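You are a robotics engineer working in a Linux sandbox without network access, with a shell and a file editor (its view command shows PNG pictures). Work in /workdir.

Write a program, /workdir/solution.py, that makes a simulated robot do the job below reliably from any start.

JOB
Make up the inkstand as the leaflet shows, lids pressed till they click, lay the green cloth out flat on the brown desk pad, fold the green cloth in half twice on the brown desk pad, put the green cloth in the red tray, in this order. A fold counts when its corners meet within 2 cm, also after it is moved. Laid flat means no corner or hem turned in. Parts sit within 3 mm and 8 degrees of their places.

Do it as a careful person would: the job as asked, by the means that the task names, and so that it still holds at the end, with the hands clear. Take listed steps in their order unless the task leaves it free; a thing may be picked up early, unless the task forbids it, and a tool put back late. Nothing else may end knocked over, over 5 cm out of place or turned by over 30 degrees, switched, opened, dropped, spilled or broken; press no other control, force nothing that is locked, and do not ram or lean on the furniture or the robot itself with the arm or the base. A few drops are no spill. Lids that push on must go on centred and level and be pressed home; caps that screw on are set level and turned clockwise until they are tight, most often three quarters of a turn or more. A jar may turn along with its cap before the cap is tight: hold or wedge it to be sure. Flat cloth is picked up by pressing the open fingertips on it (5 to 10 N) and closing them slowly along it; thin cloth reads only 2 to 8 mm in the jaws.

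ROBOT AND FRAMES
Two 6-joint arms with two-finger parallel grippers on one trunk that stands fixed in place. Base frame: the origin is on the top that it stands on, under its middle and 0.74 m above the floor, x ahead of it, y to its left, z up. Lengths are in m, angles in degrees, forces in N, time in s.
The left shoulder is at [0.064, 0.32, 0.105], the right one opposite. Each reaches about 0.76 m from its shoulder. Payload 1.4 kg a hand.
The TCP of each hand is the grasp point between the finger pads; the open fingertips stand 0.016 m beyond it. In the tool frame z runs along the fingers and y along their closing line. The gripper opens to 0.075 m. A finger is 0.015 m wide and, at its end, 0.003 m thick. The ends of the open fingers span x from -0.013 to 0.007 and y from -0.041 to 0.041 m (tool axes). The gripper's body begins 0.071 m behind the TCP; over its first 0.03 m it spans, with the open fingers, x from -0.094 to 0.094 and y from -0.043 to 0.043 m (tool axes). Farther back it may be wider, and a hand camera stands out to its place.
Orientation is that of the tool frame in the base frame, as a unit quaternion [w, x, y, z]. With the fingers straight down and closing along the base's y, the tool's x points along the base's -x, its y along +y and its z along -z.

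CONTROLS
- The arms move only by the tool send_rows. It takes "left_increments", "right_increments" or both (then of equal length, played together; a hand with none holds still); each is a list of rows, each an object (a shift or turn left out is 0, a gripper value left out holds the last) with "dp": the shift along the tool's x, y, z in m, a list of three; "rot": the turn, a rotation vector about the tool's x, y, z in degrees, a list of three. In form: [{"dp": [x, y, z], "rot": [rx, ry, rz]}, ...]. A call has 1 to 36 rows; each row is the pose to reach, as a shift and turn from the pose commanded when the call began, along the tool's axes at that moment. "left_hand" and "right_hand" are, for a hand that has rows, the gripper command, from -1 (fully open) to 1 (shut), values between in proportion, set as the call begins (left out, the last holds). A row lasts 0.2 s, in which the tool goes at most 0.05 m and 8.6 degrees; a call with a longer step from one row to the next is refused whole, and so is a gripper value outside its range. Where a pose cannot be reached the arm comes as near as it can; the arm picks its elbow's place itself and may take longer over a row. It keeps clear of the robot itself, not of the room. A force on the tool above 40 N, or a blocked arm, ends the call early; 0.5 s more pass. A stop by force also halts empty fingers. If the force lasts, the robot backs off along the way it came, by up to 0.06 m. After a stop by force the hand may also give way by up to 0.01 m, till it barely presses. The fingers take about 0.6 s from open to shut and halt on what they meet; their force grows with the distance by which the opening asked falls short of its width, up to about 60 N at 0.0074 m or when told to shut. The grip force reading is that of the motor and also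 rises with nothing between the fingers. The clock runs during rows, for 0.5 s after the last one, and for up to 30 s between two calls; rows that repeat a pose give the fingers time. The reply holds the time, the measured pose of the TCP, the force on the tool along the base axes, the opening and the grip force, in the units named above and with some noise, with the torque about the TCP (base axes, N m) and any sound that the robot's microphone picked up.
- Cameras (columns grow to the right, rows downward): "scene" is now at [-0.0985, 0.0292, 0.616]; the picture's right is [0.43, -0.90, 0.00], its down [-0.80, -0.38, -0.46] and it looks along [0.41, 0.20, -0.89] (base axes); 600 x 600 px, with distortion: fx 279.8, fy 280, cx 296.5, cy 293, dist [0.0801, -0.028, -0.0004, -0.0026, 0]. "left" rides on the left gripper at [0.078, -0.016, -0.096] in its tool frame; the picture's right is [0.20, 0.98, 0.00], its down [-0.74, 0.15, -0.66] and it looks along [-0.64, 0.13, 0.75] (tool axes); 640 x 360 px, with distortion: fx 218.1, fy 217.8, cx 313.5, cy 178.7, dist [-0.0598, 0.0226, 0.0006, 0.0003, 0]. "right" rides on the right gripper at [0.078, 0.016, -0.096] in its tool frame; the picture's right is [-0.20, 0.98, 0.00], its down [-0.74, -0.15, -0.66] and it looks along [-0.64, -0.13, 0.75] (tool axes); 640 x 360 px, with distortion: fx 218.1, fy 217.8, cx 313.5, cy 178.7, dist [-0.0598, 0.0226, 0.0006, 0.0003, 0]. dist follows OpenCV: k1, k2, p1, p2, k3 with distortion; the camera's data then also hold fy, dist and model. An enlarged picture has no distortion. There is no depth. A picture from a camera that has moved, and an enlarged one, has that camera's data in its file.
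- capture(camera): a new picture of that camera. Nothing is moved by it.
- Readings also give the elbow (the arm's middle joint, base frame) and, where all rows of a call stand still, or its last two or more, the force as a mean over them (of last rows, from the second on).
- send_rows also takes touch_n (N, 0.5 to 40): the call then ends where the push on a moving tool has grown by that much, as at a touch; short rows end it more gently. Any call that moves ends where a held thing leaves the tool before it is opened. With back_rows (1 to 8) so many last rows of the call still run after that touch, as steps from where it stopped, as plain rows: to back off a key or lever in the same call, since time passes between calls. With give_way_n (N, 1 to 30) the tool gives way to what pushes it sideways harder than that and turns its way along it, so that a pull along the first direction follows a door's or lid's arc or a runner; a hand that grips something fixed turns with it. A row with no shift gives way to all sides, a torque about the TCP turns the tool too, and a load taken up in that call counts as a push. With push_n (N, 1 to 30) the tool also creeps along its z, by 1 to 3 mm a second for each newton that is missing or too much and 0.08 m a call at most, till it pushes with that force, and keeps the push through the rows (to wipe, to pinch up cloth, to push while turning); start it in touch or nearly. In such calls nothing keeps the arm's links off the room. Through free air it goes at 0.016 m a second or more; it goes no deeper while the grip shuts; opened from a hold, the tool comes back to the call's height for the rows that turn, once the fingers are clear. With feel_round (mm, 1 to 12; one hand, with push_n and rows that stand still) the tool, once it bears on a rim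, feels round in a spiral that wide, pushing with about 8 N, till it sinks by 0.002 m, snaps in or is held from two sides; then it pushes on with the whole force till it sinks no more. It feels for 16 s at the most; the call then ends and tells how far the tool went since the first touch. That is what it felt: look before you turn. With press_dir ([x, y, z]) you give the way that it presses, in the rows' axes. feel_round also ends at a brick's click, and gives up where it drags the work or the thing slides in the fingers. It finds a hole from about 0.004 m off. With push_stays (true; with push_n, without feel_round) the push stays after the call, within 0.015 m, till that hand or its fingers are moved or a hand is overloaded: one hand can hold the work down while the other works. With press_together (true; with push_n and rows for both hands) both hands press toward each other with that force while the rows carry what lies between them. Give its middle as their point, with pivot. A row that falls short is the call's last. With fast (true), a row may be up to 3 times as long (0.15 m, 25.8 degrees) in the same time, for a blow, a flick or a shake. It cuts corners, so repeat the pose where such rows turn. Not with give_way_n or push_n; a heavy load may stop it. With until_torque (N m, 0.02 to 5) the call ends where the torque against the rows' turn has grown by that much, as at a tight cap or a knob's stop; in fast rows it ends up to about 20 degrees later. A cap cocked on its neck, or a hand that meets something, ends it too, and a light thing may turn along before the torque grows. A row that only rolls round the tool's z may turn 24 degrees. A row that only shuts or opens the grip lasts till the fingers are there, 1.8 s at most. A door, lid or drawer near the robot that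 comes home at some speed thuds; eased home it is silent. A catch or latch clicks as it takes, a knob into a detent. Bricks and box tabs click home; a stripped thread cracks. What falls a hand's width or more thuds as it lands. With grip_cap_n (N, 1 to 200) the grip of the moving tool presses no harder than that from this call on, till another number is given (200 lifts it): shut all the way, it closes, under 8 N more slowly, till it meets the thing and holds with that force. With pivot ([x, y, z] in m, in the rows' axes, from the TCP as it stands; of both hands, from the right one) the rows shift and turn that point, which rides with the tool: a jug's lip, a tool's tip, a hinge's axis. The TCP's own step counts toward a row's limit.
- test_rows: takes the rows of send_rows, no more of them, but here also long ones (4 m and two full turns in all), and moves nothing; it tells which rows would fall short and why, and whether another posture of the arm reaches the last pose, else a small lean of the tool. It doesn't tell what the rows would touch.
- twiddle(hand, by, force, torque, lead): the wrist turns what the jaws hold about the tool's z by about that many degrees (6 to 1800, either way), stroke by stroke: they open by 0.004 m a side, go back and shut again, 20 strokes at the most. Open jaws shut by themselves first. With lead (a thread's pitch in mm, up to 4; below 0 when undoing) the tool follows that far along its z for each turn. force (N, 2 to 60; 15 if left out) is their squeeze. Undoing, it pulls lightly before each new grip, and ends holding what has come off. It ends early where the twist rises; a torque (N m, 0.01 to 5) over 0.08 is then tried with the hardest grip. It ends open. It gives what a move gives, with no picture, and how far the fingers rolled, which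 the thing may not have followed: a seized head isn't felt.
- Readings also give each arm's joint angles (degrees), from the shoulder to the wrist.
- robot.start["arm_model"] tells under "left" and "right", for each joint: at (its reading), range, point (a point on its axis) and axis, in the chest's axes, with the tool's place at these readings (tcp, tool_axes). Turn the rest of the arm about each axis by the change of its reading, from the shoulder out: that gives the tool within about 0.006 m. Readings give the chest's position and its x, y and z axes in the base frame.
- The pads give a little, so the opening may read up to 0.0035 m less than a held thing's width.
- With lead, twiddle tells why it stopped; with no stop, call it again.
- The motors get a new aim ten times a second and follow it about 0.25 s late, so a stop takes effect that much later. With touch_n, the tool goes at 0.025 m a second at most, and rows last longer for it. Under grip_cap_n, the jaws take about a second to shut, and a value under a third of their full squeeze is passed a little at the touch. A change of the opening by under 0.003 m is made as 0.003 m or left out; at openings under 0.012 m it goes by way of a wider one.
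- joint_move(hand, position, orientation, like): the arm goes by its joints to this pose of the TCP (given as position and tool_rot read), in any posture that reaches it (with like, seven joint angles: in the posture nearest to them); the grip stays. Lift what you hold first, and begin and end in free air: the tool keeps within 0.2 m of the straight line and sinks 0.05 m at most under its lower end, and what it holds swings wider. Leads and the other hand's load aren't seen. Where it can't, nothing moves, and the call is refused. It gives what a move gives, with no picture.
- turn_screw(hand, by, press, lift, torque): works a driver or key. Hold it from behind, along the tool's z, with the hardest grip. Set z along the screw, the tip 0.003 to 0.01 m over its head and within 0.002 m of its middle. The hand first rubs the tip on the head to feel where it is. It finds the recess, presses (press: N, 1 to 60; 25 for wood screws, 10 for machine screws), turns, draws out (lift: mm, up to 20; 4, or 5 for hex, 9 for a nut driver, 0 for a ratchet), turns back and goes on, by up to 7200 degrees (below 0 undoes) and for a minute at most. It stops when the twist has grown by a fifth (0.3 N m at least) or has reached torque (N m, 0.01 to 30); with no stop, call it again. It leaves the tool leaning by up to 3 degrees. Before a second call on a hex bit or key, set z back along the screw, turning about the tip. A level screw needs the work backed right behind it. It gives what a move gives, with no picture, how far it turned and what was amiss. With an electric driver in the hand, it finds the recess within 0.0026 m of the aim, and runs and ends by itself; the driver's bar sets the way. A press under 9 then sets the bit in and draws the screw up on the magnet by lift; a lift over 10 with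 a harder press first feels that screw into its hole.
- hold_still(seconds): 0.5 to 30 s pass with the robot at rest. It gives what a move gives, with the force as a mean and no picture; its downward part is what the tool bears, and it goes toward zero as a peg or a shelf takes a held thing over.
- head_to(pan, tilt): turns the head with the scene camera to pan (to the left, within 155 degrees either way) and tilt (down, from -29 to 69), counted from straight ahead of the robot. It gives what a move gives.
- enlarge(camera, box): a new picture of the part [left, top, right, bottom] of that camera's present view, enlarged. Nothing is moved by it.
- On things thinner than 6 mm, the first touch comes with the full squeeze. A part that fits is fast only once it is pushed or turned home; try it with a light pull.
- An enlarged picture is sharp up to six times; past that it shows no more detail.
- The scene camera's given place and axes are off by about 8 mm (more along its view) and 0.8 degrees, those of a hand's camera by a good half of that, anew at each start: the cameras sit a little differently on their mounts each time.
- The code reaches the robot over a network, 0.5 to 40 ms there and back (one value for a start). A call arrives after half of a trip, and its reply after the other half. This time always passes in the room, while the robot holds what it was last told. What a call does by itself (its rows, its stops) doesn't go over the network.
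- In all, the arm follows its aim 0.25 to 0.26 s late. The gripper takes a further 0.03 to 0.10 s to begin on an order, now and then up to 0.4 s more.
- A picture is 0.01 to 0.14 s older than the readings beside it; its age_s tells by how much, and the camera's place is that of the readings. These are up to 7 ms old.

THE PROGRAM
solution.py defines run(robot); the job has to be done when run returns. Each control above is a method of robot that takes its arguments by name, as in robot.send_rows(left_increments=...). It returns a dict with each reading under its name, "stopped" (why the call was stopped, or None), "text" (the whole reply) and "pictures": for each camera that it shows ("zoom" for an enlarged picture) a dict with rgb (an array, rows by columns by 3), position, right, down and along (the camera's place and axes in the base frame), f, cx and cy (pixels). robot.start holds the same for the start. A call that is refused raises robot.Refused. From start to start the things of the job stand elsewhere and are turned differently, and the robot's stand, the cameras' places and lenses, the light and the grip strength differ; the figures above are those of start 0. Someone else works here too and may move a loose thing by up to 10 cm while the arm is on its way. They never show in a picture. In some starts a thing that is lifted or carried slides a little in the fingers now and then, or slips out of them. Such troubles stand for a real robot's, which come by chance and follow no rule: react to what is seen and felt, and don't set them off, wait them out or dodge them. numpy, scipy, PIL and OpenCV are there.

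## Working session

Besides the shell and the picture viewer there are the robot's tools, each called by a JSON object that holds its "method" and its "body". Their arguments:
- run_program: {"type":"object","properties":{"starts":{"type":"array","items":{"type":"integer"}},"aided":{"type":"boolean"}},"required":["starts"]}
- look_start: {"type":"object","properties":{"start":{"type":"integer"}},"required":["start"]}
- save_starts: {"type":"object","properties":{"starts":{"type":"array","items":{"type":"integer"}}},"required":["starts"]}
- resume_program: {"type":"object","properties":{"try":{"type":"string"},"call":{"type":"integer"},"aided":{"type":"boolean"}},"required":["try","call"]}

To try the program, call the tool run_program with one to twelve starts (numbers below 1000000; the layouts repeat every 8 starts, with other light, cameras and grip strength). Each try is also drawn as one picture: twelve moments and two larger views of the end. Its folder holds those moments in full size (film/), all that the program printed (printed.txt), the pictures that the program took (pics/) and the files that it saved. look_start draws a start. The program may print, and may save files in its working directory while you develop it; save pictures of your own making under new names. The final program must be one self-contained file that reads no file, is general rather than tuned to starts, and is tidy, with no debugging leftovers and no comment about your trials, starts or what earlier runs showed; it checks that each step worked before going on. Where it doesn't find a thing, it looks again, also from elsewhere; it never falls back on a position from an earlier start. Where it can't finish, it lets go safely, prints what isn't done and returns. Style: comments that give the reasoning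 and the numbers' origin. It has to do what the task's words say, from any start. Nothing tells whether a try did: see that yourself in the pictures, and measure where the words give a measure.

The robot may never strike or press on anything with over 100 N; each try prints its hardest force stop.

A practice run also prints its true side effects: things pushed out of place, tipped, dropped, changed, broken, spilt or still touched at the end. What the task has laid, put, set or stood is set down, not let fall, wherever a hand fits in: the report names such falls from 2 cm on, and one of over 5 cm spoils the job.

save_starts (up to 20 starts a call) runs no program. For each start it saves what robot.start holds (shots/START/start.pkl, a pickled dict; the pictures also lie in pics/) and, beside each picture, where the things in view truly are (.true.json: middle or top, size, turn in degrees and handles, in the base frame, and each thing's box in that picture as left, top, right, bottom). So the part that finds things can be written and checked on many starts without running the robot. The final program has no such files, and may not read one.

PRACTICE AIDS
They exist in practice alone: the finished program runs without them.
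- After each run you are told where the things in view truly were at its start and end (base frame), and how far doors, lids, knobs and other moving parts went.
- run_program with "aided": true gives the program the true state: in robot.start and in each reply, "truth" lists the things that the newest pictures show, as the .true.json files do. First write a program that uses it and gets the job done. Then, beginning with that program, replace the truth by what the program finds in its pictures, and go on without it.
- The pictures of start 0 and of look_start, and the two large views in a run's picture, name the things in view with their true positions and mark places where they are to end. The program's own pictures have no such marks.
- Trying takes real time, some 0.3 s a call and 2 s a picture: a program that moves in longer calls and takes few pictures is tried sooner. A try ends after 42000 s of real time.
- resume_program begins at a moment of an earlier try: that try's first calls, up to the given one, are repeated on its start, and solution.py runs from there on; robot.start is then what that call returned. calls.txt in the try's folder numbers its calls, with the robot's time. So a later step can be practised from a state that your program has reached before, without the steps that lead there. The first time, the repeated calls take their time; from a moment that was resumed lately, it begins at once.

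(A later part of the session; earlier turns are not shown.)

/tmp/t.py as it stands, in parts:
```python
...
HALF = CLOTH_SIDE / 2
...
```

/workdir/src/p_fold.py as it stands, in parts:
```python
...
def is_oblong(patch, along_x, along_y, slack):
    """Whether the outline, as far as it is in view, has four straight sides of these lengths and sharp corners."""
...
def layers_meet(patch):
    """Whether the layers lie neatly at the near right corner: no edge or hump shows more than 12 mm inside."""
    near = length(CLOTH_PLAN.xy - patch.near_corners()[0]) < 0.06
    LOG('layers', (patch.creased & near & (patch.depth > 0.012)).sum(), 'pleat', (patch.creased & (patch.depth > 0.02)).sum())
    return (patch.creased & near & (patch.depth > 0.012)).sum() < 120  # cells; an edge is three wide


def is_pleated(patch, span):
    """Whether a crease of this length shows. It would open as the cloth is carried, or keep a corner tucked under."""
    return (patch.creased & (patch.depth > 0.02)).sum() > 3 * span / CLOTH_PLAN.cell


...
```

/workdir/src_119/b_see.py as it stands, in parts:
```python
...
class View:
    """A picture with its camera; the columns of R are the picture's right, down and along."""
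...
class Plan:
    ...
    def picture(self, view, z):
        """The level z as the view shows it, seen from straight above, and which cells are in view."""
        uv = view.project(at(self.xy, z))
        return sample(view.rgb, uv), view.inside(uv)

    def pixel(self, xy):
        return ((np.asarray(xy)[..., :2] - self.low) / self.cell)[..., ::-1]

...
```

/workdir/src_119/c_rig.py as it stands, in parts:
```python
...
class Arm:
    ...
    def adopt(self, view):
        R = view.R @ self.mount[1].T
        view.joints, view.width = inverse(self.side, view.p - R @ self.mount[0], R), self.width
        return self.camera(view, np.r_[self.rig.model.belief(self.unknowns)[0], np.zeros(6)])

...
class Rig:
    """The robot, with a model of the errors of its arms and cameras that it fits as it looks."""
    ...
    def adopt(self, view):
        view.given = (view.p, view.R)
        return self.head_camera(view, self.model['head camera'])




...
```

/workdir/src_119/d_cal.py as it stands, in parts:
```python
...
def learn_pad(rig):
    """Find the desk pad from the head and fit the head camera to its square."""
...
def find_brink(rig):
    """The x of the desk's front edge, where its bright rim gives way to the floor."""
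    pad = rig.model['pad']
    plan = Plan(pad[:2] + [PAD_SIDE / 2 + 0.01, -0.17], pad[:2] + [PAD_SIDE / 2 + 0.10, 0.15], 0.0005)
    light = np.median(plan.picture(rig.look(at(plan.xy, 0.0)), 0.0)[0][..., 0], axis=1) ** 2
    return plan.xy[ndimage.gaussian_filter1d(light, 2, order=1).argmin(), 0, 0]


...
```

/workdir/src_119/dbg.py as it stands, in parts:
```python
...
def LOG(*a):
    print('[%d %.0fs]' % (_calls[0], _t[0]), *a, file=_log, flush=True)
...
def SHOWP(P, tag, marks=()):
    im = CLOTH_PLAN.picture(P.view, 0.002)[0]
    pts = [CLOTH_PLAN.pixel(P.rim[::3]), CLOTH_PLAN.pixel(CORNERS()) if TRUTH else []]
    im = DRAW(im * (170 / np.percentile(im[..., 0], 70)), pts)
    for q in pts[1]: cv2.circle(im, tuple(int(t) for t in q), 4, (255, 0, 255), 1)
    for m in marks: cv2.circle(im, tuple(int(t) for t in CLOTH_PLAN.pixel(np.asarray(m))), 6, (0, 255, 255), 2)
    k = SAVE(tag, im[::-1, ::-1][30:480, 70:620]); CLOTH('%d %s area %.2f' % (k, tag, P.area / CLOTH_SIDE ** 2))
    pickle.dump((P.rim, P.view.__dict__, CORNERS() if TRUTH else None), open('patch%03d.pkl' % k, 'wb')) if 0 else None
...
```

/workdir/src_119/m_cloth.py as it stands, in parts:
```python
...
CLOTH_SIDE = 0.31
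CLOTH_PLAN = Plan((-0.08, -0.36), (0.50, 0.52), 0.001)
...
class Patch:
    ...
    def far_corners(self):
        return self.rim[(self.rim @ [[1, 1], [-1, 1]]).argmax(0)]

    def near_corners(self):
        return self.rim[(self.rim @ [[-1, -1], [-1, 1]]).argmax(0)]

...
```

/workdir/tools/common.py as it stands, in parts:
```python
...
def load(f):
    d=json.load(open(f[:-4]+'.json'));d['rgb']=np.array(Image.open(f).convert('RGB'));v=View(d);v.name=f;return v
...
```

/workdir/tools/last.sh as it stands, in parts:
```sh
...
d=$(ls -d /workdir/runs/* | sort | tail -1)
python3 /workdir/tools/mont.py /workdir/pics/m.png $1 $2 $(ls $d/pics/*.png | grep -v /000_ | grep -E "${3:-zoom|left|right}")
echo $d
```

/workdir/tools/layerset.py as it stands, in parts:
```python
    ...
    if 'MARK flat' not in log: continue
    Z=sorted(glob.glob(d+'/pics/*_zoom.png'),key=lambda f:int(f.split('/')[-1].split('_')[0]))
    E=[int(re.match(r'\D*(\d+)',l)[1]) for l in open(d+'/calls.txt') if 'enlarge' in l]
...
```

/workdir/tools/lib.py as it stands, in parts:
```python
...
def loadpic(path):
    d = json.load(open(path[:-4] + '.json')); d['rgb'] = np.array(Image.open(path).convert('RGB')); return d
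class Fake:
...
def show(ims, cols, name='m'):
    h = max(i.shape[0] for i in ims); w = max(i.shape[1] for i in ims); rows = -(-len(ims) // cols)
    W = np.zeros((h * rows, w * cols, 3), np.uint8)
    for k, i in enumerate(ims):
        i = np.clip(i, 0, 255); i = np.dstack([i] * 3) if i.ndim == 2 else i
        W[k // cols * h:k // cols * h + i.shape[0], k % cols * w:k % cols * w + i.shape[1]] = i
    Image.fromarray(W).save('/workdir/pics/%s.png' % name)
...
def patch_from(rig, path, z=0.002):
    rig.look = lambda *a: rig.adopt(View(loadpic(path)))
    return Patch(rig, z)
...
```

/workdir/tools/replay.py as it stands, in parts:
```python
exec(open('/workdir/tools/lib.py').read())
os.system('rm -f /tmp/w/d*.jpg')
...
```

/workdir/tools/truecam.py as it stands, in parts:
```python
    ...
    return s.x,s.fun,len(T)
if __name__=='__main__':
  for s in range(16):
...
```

View /workdir/pics/m.png

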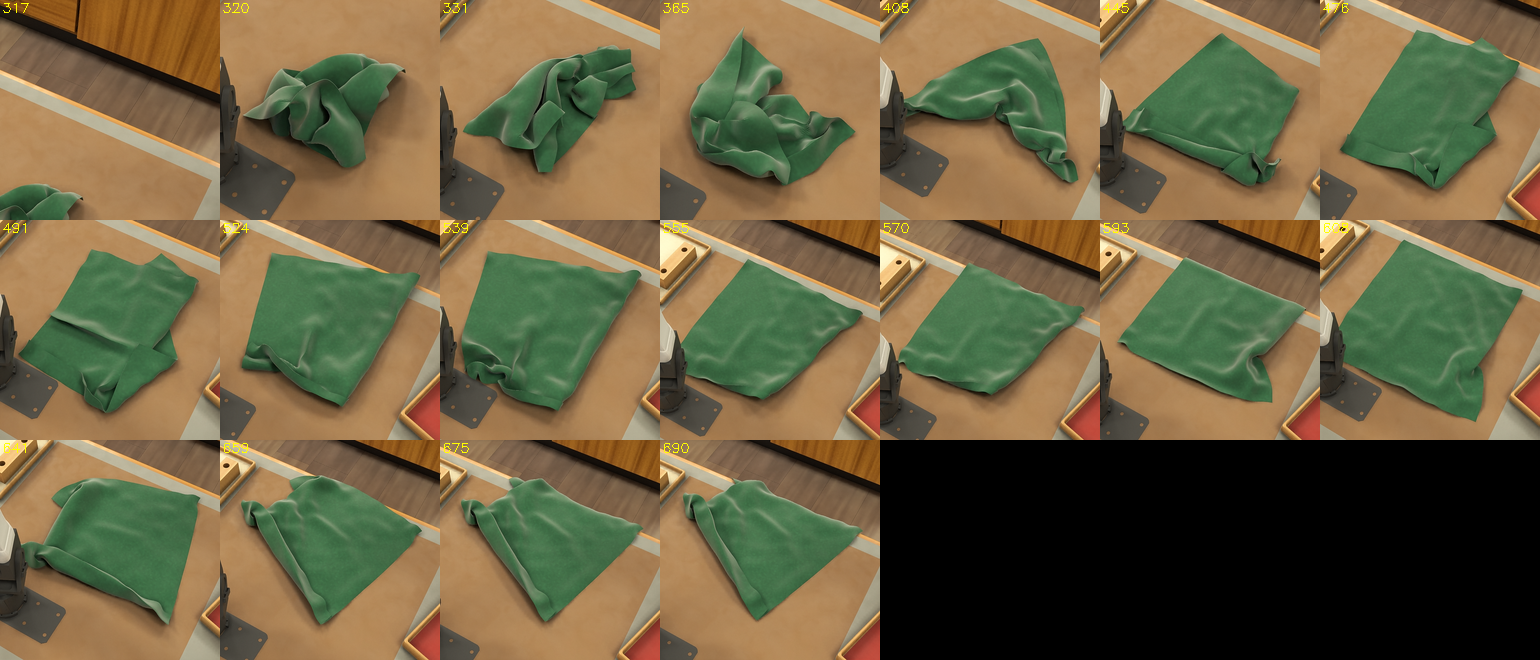

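View /workdir/pics/m2.png

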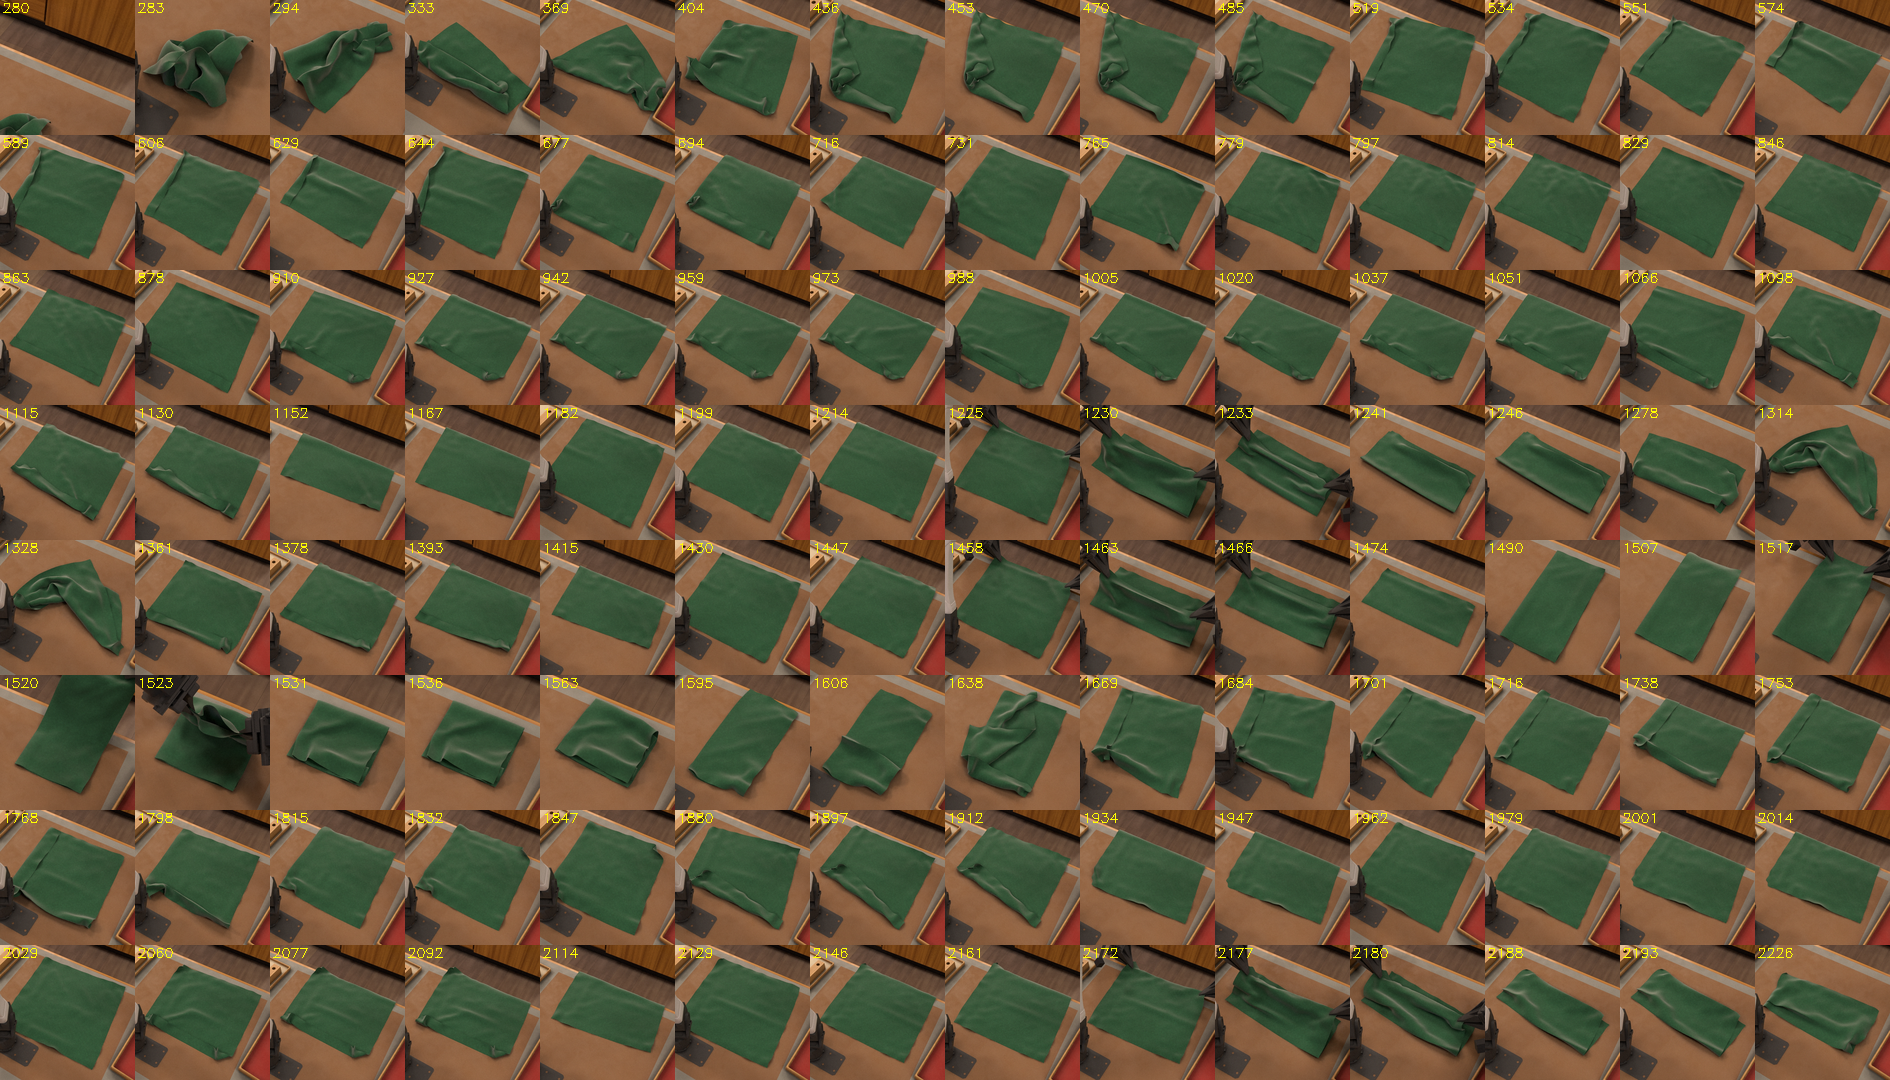

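```bash
cd /workdir && grep -n "def find_brink" -A22 src/d_cal.py; grep -n "def learn_pad" -A28 src/d_cal.py; cat tools/lib.py | head -40; cat > /tmp/bk.py <<'E'
exec(open('/workdir/tools/lib.py').read())
st=pickle.load(open('/workdir/runs/117_start202/mark_ink.pkl','rb'))
num=lambda f:int(f.split('/')[-1].split('_')[0]); LOG=lambda *a:None
def setup(run):
    rig=Rig(Fake(st['start'])); q=[run+'/pics/003_scene.png',run+'/pics/004_zoom.png']
    for a, s in zip((rig.left, rig.right), st['arms']): a.aim=a.read=s[0]
    rig.look=lambda *a: rig.adopt(View(loadpic(q.pop(0)))); learn_pad(rig); patch_from(rig,run+'/pics/010_scene.png')
    zs=[f for f in sorted(glob.glob(run+'/pics/*_zoom.png'),key=num) if num(f)>200 and Image.open(f).size==(600,600)]
    rig.look=lambda *a: rig.adopt(View(loadpic(zs[0]))); rig.brink=find_brink(rig); return rig,zs
if __name__=='__main__':
    run='/workdir/runs/119_start403'; rig,zs=setup(run); print(rig.model['pad'],rig.brink)
    for f in zs:
        if num(f) in (436,453,574,716,765,779,797,846,910,927,942,959,973,1005,1020,1115,1130,1152,1199,1214,1447):
            P=patch_from(rig,f); far=P.rim[P.rim[:,0]>rig.brink-0.012]
            print(num(f),((P.far_corners()[:,0]-rig.brink)*1000).round(),'near x %.3f'%P.rim[:,0].min(),'area %.2f'%(P.area/.31**2),[round((far[np.abs(far[:,1]-y)<0.01,0].max()-rig.brink)*1000,1) if (np.abs(far[:,1]-y)<0.01).any() else None for y in np.arange(0.06,0.36,0.04)])
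E
python3 /tmp/bk.py
```

```text
147:def find_brink(rig):
148-    """The x of the desk's front edge, where its bright rim gives way to the floor."""
149-    pad = rig.model['pad']
150-    plan = Plan(pad[:2] + [PAD_SIDE / 2 + 0.01, -0.17], pad[:2] + [PAD_SIDE / 2 + 0.10, 0.15], 0.0005)
151-    light = np.median(plan.picture(rig.look(at(plan.xy, 0.0)), 0.0)[0][..., 0], axis=1) ** 2
152-    return plan.xy[ndimage.gaussian_filter1d(light, 2, order=1).argmin(), 0, 0]
153-
154-
155-def step_aside(rig, arms=None):
156-    for arm in arms or (rig.right, rig.left):
157-        if length(arm.tips - ASIDE[arm.side][0]) > 0.01:
158-            arm.go(*arm.lean(*ASIDE[arm.side]))
159-
160-
161-def beside_pad(rig, height):
162-    """Balls that fill the front of the desk to the left of the pad, where the parts tray stands."""
163-    plan = Plan((0.04, PAD_SIDE / 2 + 0.035), (0.21, 0.50), 0.04)
164-    spots = placed(at(plan.xy.reshape(-1, 2), height - 0.035), rig.model['pad'])
165-    return np.c_[spots, np.full(len(spots), 0.035)]
166-
167-
168-def calibrate_arm(arm, heap):
169-    """Show the hand its fingertips over bare spots of the pad, and then the pad from many sides."""
101:def learn_pad(rig):
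102-    """Find the desk pad from the head and fit the head camera to its square."""
103-    where, score = locate(rig.look(), PAD_OUTLINE, 0.0, BROWN, 0.15, DESK, np.arange(-45, 45, 1.5))
104-    if score < 0.25:
105-        return False
106-    view = rig.look(placed(rectangle(0, 0, 0, PAD_SIDE, PAD_SIDE), where), 12)
107-    sd = [0.015, 0.015, 2.0]
108-    shown, hidden = pad_alone(view, where, np.zeros(view.rgb.shape[:2], np.float32))
109-    fit = EdgeFit(shown, lambda x: rig.head_camera(view, x).project(placed(PAD_OUTLINE, x[9:])),
110-                  np.r_[np.zeros(9), where], np.diag(np.r_[HEAD_CAMERA_SD, sd] ** 2), BROWN, hidden, 0.15)
111-    DEBUG_FIT('pad %.2f' % score, fit)
112-    if fit.share < 0.5:
113-        return False
114-    rig.model.add('pad', fit.x[9:], sd)
115-    rig.model.observe(['head camera', 'pad'], lambda x: fit.misfit(x) / 0.5)
116-    return True
117-
118-
119-TRAY_OUTLINE = polygon(rectangle(0, 0, 0, 0.218, 0.218), 40)  # as much of its red floor as the rim leaves in view
120-TRAY_RIM = np.c_[polygon(rectangle(0, 0, 0.012, 0.233, 0.233), 18)[:, 0], np.full(72, 0.010)]
121-# Poses (x, y from the pad's middle, z, yaw, pitch, roll) that show a hand the pad's edges with all joints turned.
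122-PAD_VIEWS = {'left': [(0.13, 0.06, 0.13, -85, 0, 0), (-0.02, -0.11, 0.15, -100, 10, 0), (0.11, -0.09, 0.14, -45, 5, 0),
123-                      (0.16, 0.04, 0.09, 0, 0, -45), (0.11, 0.09, 0.16, 30, 0, 0)],
124-             'right': [(0.13, -0.18, 0.12, 85, 15, 0), (0.0, -0.25, 0.15, 120, 5, 0), (0.13, -0.26, 0.10, 140, 0, -15),
125-                       (0.12, -0.15, 0.22, 60, 30, 0), (0.14, -0.05, 0.12, 60, 30, 0), (0.15, -0.13, 0.09, 0, 0, 45),
126-                       (0.08, -0.17, 0.14, 10, 5, 15)]}
127-ASIDE = {'left': ([0.31, 0.44, 0.20], 25.0), 'right': ([0.36, -0.25, 0.16], 10.0)}  # out of the head's sight of the pad
128-
129-
import glob, os, pickle, json, sys
os.makedirs('/tmp/w', exist_ok=True); os.chdir('/tmp/w')
for f in sorted(glob.glob('/workdir/src/[a-y]_*.py')) + ['/workdir/src/dbg.py']:
    exec(compile(open(f).read(), f, 'exec'))
def loadpic(path):
    d = json.load(open(path[:-4] + '.json')); d['rgb'] = np.array(Image.open(path).convert('RGB')); return d
class Fake:
    Refused = Exception
    def __init__(s, start): s.start = start
def offline(mark):
    d = pickle.load(open('/workdir/runs/' + mark, 'rb')); rig = Rig(Fake(d['start'])); m = rig.model
    m.slots, m.x, m.prior, m.sd, m.cov = d['model']; rig.head.__dict__ = d['head']
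    for a, s in zip((rig.left, rig.right), d['arms']):
        a.aim, a.opening, a.mount, a.lens.__dict__ = s; a.read = a.aim
    return rig, d['extra']
def show(ims, cols, name='m'):
    h = max(i.shape[0] for i in ims); w = max(i.shape[1] for i in ims); rows = -(-len(ims) // cols)
    W = np.zeros((h * rows, w * cols, 3), np.uint8)
    for k, i in enumerate(ims):
        i = np.clip(i, 0, 255); i = np.dstack([i] * 3) if i.ndim == 2 else i
        W[k // cols * h:k // cols * h + i.shape[0], k % cols * w:k % cols * w + i.shape[1]] = i
    Image.fromarray(W).save('/workdir/pics/%s.png' % name)
def replayed(run, mark, back=0):
    """rig + Patch from the last head zoom taken before the mark"""
    rig, _ = offline('%s/mark_%s.pkl' % (run, mark)); d = pickle.load(open('/workdir/runs/%s/mark_%s.pkl' % (run, mark), 'rb')); rig.__dict__.update(d['more'])
    return rig, d
def patch_from(rig, path, z=0.002):
    rig.look = lambda *a: rig.adopt(View(loadpic(path)))
    return Patch(rig, z)
def patch_jpg(f):
    im = np.zeros(CLOTH_PLAN.xy.shape[:2] + (3,), np.float32); im[...] = (170, 120, 80)
    im[::-1, ::-1][30:480, 70:620] = np.array(Image.open(f))
    marks = grown((im[..., 2] > im[..., 1] + 15) | (im[..., 1] > 175), 2)
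    rgb = cv2.inpaint(im.astype(np.uint8), marks.astype(np.uint8), 2, cv2.INPAINT_TELEA).astype(np.float32)
    m = ndimage.binary_opening(rgb[..., 1] > 1.03 * rgb[..., 0] + 2, iterations=1); m = ndimage.binary_fill_holes(ndimage.binary_closing(largest(m, m), iterations=2))
    P = Patch.__new__(Patch); P.trace(m, rgb[..., 1]); P.rgb = rgb; return P
class Ghost:
    """kinematic stand-in for the robot"""
    Refused = Exception
    def __init__(s, rig): s.rig, s.start, s.t, s.least = rig, rig.robot.start, 0, 9; s.pose = {a.side: a.aim for a in rig.arms}
[ 0.1972  0.2123 -0.4799] 0.4432351067980759
436 [-33. -61.] near x 0.121 area 0.68 [None, None, None, None, None, None, None, None]
453 [10.  3.] near x 0.176 area 0.67 [10.7, 13.0, 8.8, 2.8, -3.3, -1.2, -0.1, 3.1]
574 [-0.  1.] near x 0.203 area 0.66 [0.8, 0.8, 0.8, 1.8, 2.2, 2.8, 3.8, 3.9]
716 [0. 1.] near x 0.187 area 0.76 [1.6, 1.8, 2.1, 2.8, 2.8, 2.8, 3.8, 3.8]
765 [-24. -27.] near x 0.135 area 0.89 [None, None, None, None, None, None, None, None]
779 [-17. -30.] near x 0.134 area 0.90 [None, None, None, -11.9, None, None, None, None]
797 [9. 9.] near x 0.172 area 0.91 [13.8, 16.7, 19.7, 20.8, 19.8, 16.8, 13.8, 11.7]
846 [11. 15.] near x 0.175 area 0.92 [16.8, 19.2, 19.0, 18.8, 19.8, 15.8, 13.8, 15.8]
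910 [-18. -39.] near x 0.138 area 0.89 [None, None, None, None, None, None, None, None]
927 [5. 2.] near x 0.183 area 0.83 [8.6, 9.6, 0.8, 0.8, 0.8, 0.8, 3.4, 4.8]
942 [4. 1.] near x 0.186 area 0.81 [8.2, 8.7, 1.8, 1.8, 2.8, 2.8, 3.4, 3.8]
959 [1. 1.] near x 0.186 area 0.81 [4.5, 4.7, 1.8, 1.8, 2.8, 2.8, 2.8, 3.8]
973 [0. 2.] near x 0.191 area 0.80 [2.8, 3.8, 1.8, 1.8, 2.8, 2.8, 2.8, 3.8]
1005 [1. 2.] near x 0.186 area 0.82 [5.8, 7.8, 1.7, 1.8, 2.8, 2.8, 3.8, 3.8]
1020 [1. 4.] near x 0.205 area 0.76 [1.8, 2.8, 2.8, 2.8, 2.8, 3.8, 5.7, 5.8]
1115 [-1. 14.] near x 0.191 area 0.79 [10.7, 9.4, 8.8, 5.9, 7.8, 5.4, 13.6, 16.7]
1130 [1. 4.] near x 0.212 area 0.75 [2.8, 1.8, 2.8, 2.8, 1.8, 2.8, 3.2, 7.0]
1152 [-1.  1.] near x 0.264 area 0.55 [0.8, 1.8, 1.8, 0.8, 1.8, 2.8, 2.8, 1.8]
1199 [-1.  6.] near x 0.152 area 0.98 [8.8, 7.8, 9.8, 6.8, 11.8, 5.8, 8.7, 8.7]
1214 [0. 2.] near x 0.155 area 0.93 [3.8, 2.8, 1.8, 1.8, 1.8, 2.8, 3.8, 4.3]
1447 [ 6. 18.] near x 0.145 area 1.01 [7.8, 11.1, 14.6, 12.0, 15.8, 12.8, 12.1, 18.4]
```

```bash
cd /workdir && cat > /tmp/ly2.py <<'E'
__name__='x'; exec(open('/tmp/bk.py').read())
last=[None]
def LOG(*a): last[0]=a
out=[]
for run in sys.argv[2:]:
    run='/workdir/runs/'+run; rig,zs=setup(run); 
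    zs=zs[1:]; N=[num(f) for f in zs]; G=np.diff(N)
    for k in range(len(G)-3):
        g=tuple(G[k:k+3])
        kind='F1' if g==(5,3,8) else 'F2' if g==(3,3,8) else None
        if not kind: continue
        P=patch_from(rig,zs[k+3]); B=patch_from(rig,zs[k-1]); pulls=1
        while 14<G[k-1-pulls]<19: pulls+=1
        jut=((B.far_corners()[:,0]-rig.brink)*1000).round()
        if kind=='F1':
            ok=is_oblong(P,HALF,CLOTH_SIDE,0.015); s=last[0][1:5]
            if ok:
                T=patch_from(rig,zs[k+4]); a=layers_meet(T); s+=('| turned',)+last[0][1::2]; ok=a and not is_pleated(T,0.03)
                if not ok: P=T
        else:
            ok=is_oblong(P,HALF,HALF,0.014); s=last[0][1:5]; a=layers_meet(P); s+=last[0]; ok=ok and a and not is_pleated(P,0.165)
        print(run[-3:],N[k+3],kind,'ok ' if ok else 'BAD','slides',pulls-1,'jut',jut,'near %.0f'%((rig.brink-B.near_corners()[0,0])*1000),*s,flush=True)
        im=CLOTH_PLAN.picture(P.view,0.002)[0]; c=CLOTH_PLAN.pixel(P.middle).astype(int)
        im=np.pad(im,((200,200),(200,200),(0,0)))[c[1]+30:c[1]+370,c[0]+30:c[0]+370][::-1,::-1]*1.3; im=np.clip(im,0,255).astype(np.uint8).copy(); cv2.putText(im,'%s %d %s'%(run[-3:],N[k+3],kind),(2,14),0,0.5,(255,255,0),1)
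        out.append((ok,im))
pickle.dump(out,open('/tmp/ly_%s.pkl'%sys.argv[1],'wb'))
E
(python3 /tmp/ly2.py a 119_start40{0,1,2,3,4,7} > /tmp/a.txt 2>&1 &  python3 /tmp/ly2.py b 119_start4{05,08,09,10,11} > /tmp/b.txt 2>&1; wait); cat /tmp/a.txt /tmp/b.txt | sed 's/\. / /g; s/  */ /g'; python3 - <<'E'
exec(open('/workdir/tools/lib.py').read())
show([im for k in 'ab' for ok,im in pickle.load(open('/tmp/ly_%s.pkl'%k,'rb')) if not ok],5)
E
```

```text
400 462 F1 ok slides 1 jut [6 9.] near 300 [ 7 -2 7 5.] blunt [10 6 4 1.] ragged 8 | turned 0 5
400 518 F2 ok slides 1 jut [16 9.] near 294 [3 7 4 6.] blunt [2 4 1 2.] ragged 2 layers 0 pleat 11
401 513 F1 BAD slides 1 jut [8 6.] near 299 [ 8 -1 11 3.] blunt [3 2 7 2.] ragged 5 | turned 165 0
401 807 F1 BAD slides 1 jut [ 7 14.] near 303 [ 7 -2 4 1.] blunt [2 4 6 1.] ragged 8 | turned 191 12
401 988 F1 ok slides 2 jut [5 1.] near 289 [ 9 -1 8 -7.] blunt [2 7 5 6.] ragged 7 | turned 0 10
401 1044 F2 BAD slides 1 jut [11 12.] near 290 [ 2 2 2 -2.] blunt [3 6 3 2.] ragged 4 layers 472 pleat 2266
401 1376 F1 ok slides 2 jut [10 5.] near 296 [ 8 3 5 -1.] blunt [8 8 1 3.] ragged 8 | turned 0 3
401 1433 F2 ok slides 1 jut [ 9 19.] near 296 [6 6 2 6.] blunt [2 5 0 2.] ragged 3 layers 0 pleat 0
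402 676 F1 ok slides 1 jut [11 2.] near 286 [11 -2 3 -8.] blunt [0 2 1 4.] ragged 5 | turned 0 0
402 733 F2 BAD slides 1 jut [ 6 24.] near 286 [ 3 -6 2 -9.] blunt [2 3 2 3.] ragged 7 layers 279 pleat 2188
402 1032 F1 ok slides 1 jut [ 3 10.] near 287 [10 2 3 4.] blunt [7 3 3 1.] ragged 7 | turned 0 3
402 1089 F2 ok slides 1 jut [16 20.] near 292 [-0 2 6 3.] blunt [3 1 2 2.] ragged 2 layers 0 pleat 5
403 1241 F1 BAD slides 2 jut [0 2.] near 267 [ 12 -9 1 -15.] blunt [2 5 1 1.] ragged 8
403 1474 F1 ok slides 1 jut [ 6 18.] near 290 [9 5 6 0.] blunt [2 3 5 2.] ragged 6 | turned 4 29
403 1531 F2 BAD slides 1 jut [18 9.] near 287 [-0 3 6 6.] blunt [3 3 3 2.] ragged 2 layers 333 pleat 2445
403 2188 F1 BAD slides 2 jut [ 1 15.] near 264 [ 3 -11 21 -7.] blunt [ 5 2 21 5.] ragged 19
404 481 F1 ok slides 1 jut [6 7.] near 301 [10 -1 4 3.] blunt [5 4 1 4.] ragged 4 | turned 0 0
404 539 F2 ok slides 1 jut [10 14.] near 295 [1 7 5 5.] blunt [1 1 2 3.] ragged 2 layers 26 pleat 41
407 607 F1 ok slides 1 jut [7 3.] near 297 [8 2 6 4.] blunt [6 3 4 1.] ragged 4 | turned 0 64
407 664 F2 ok slides 1 jut [13 13.] near 295 [3 7 5 6.] blunt [2 3 2 1.] ragged 2 layers 0 pleat 16
405 525 F1 ok slides 1 jut [ 5 10.] near 295 [ 7 3 5 -9.] blunt [7 6 3 2.] ragged 8 | turned 0 4
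405 582 F2 BAD slides 1 jut [12 19.] near 293 [ 2 9 5 -2.] blunt [1 4 2 1.] ragged 4 layers 4 pleat 841
405 859 F1 BAD slides 1 jut [ 9 12.] near 296 [10 15 6 10.] blunt [3 7 2 8.] ragged 9 | turned 180 605
405 1246 F1 ok slides 1 jut [5 8.] near 290 [ 8 -2 7 1.] blunt [ 2 3 10 5.] ragged 8 | turned 0 41
405 1303 F2 BAD slides 1 jut [13 10.] near 297 [11 10 10 8.] blunt [10 14 4 7.] ragged 11 layers 28 pleat 1
405 1693 F1 ok slides 1 jut [ 9 11.] near 295 [9 5 4 2.] blunt [3 4 1 3.] ragged 4 | turned 0 0
405 1750 F2 ok slides 1 jut [14 9.] near 289 [-0 11 5 2.] blunt [2 5 3 2.] ragged 3 layers 22 pleat 20
408 490 F1 ok slides 1 jut [9 7.] near 296 [ 3 -6 5 3.] blunt [ 6 13 2 1.] ragged 12 | turned 0 1
408 545 F2 BAD slides 1 jut [ 9 15.] near 297 [15 17 6 -6.] blunt [11 19 1 1.] ragged 15 layers 306 pleat 1063
408 769 F1 ok slides 1 jut [ 2 -0.] near 296 [ 9 -4 5 1.] blunt [6 2 6 5.] ragged 5 | turned 0 9
408 825 F2 BAD slides 1 jut [24 8.] near 286 [ 8 12 4 -11.] blunt [5 7 7 4.] ragged 6 layers 46 pleat 2145
408 1027 F1 BAD slides 1 jut [2 7.] near 287 [ 4 -10 5 -9.] blunt [1 1 7 5.] ragged 9 | turned 12 1172
408 1240 F1 ok slides 1 jut [ 7 13.] near 292 [10 4 1 -2.] blunt [3 4 0 5.] ragged 8 | turned 0 2
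408 1297 F2 ok slides 1 jut [15 13.] near 297 [2 6 4 6.] blunt [1 3 1 1.] ragged 2 layers 0 pleat 5
409 494 F1 ok slides 2 jut [9 3.] near 297 [ 8 -1 1 -0.] blunt [7 2 1 4.] ragged 6 | turned 0 0
409 550 F2 ok slides 1 jut [ 5 17.] near 293 [3 6 2 3.] blunt [2 7 1 2.] ragged 4 layers 0 pleat 136
410 504 F1 ok slides 1 jut [9 4.] near 288 [ 9 -3 10 4.] blunt [5 4 4 2.] ragged 5 | turned 0 4
410 561 F2 ok slides 1 jut [15 15.] near 299 [2 7 5 5.] blunt [1 2 2 2.] ragged 2 layers 0 pleat 3
411 476 F1 ok slides 1 jut [8 7.] near 300 [ 9 3 2 -5.] blunt [3 6 1 6.] ragged 7 | turned 0 4
411 532 F2 BAD slides 0 jut [14 16.] near 286 [ 2 11 3 -1.] blunt [0 8 2 1.] ragged 6 layers 9 pleat 1197
411 729 F1 ok slides 1 jut [9 3.] near 294 [11 2 5 -5.] blunt [2 7 1 1.] ragged 7 | turned 0 0
411 786 F2 BAD slides 1 jut [11 20.] near 296 [2 1 3 3.] blunt [1 9 2 2.] ragged 7 layers 461 pleat 1094
411 1085 F1 ok slides 2 jut [8 2.] near 287 [ 7 5 4 -7.] blunt [1 7 1 5.] ragged 8 | turned 0 70
411 1143 F2 ok slides 1 jut [10 18.] near 292 [1 9 3 3.] blunt [3 2 4 2.] ragged 3 layers 0 pleat 0
```

View /workdir/pics/m.png

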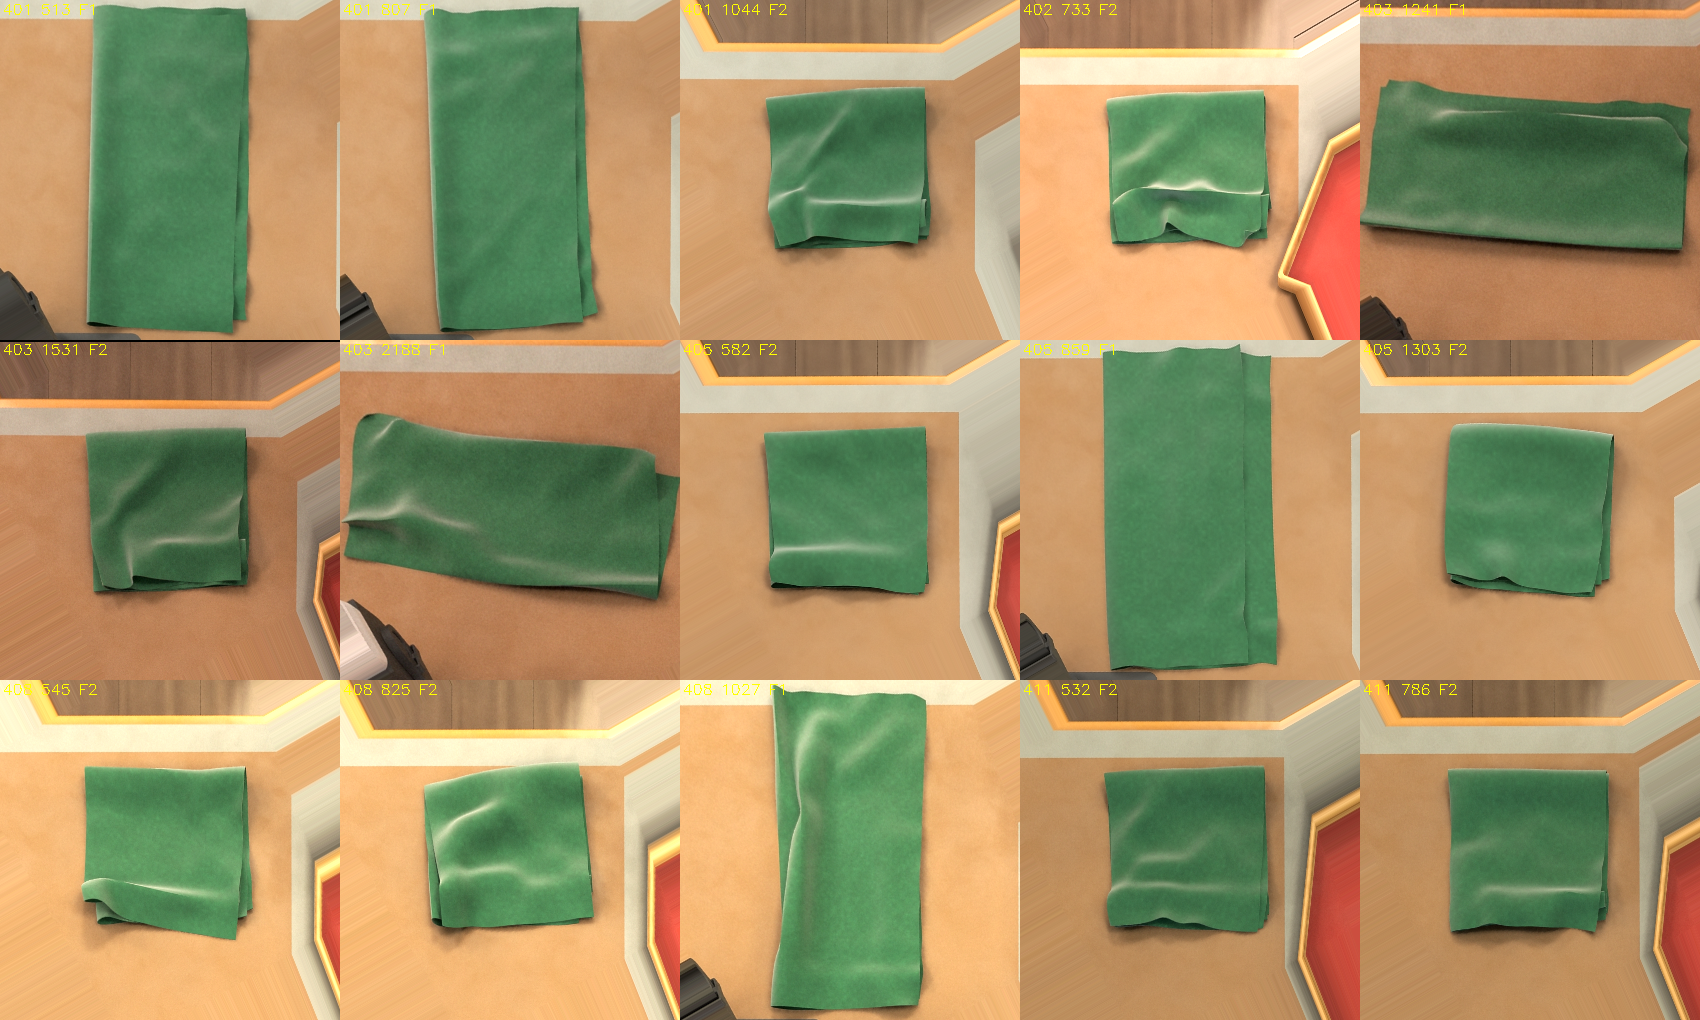

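```bash
cd /workdir && (python3 /tmp/ly2.py c 116_start2{00,01,03,04,07,08,09,10,11} 2>&1 | grep F2 | sed 's/\. / /g; s/  */ /g' | awk '{print $1,$4,$8,$9,$10,$11,$12,$NF}' > /tmp/c.txt &) ; cat > /tmp/pz.py <<'E'
exec(open('/workdir/tools/lib.py').read())
num=lambda f:int(f.split('/')[-1].split('_')[0]); ims=[]
for s in (404,410):
    run='/workdir/runs/119_start%d'%s
    fs=sorted(glob.glob(run+'/pics/*.png'),key=num); end=next(k for k,f in enumerate(fs) if num(f)>200 and Image.open(f).size==(600,600))
    for f in fs[end-12:end]:
        im=np.array(Image.open(f).convert('RGB').resize((426,240))); cv2.putText(im,'%d %s'%(s,f.split('/')[-1][:-4]),(2,14),0,0.5,(255,255,0),1); ims.append(im)
show(ims,4)
E
python3 /tmp/pz.py; grep -h "LEAN" runs/118_*/log.txt runs/11[0-5]_*/log.txt | cut -c1-110 | awk '$5>1.7 || /tilt [2-9]/' | head -40
```

```text
[233 361s] LEAN blue 3.1 share 0.79 0.82 [-3.1 -0. ] off [ 1. -1.  0.] tilt 2
[241 373s] LEAN blue 1.6 share 0.82 0.89 [-0.7  1.5] off [-1.  2.  0.] tilt 2
[277 428s] LEAN red 4.4 share 0.77 0.76 [-2.9 -3.2] off [ 1. -2.  0.] tilt 4
[285 440s] LEAN red 3.0 share 0.73 0.94 [-1.  -2.8] off [ 3. -1.  0.] tilt 2
[293 452s] LEAN red 2.5 share 0.75 0.94 [-0.2  2.5] off [-2.  0.  0.] tilt 3
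[312 497s] LEAN red 1.8 share 0.80 0.91 [-0.5 -1.8] off [3. 0. 0.] tilt 2
[363 589s] LEAN red 3.3 share 0.76 0.97 [-3.3 -0.3] off [-1. -2.  0.] tilt 3
[509 922s] LEAN blue 2.2 share 0.79 0.74 [-0.9  2.1] off [253. -15. -13.] tilt 0
[378 679s] LEAN red 2.9 share 0.77 0.97 [-2.6 -1.3] off [-1. -2.  0.] tilt 3
[386 691s] LEAN red 2.5 share 0.79 0.89 [0.9 2.3] off [-3.  2.  0.] tilt 3
[394 703s] LEAN red 2.1 share 0.80 1.00 [-0.4 -2.1] off [1. 0. 0.] tilt 1
```

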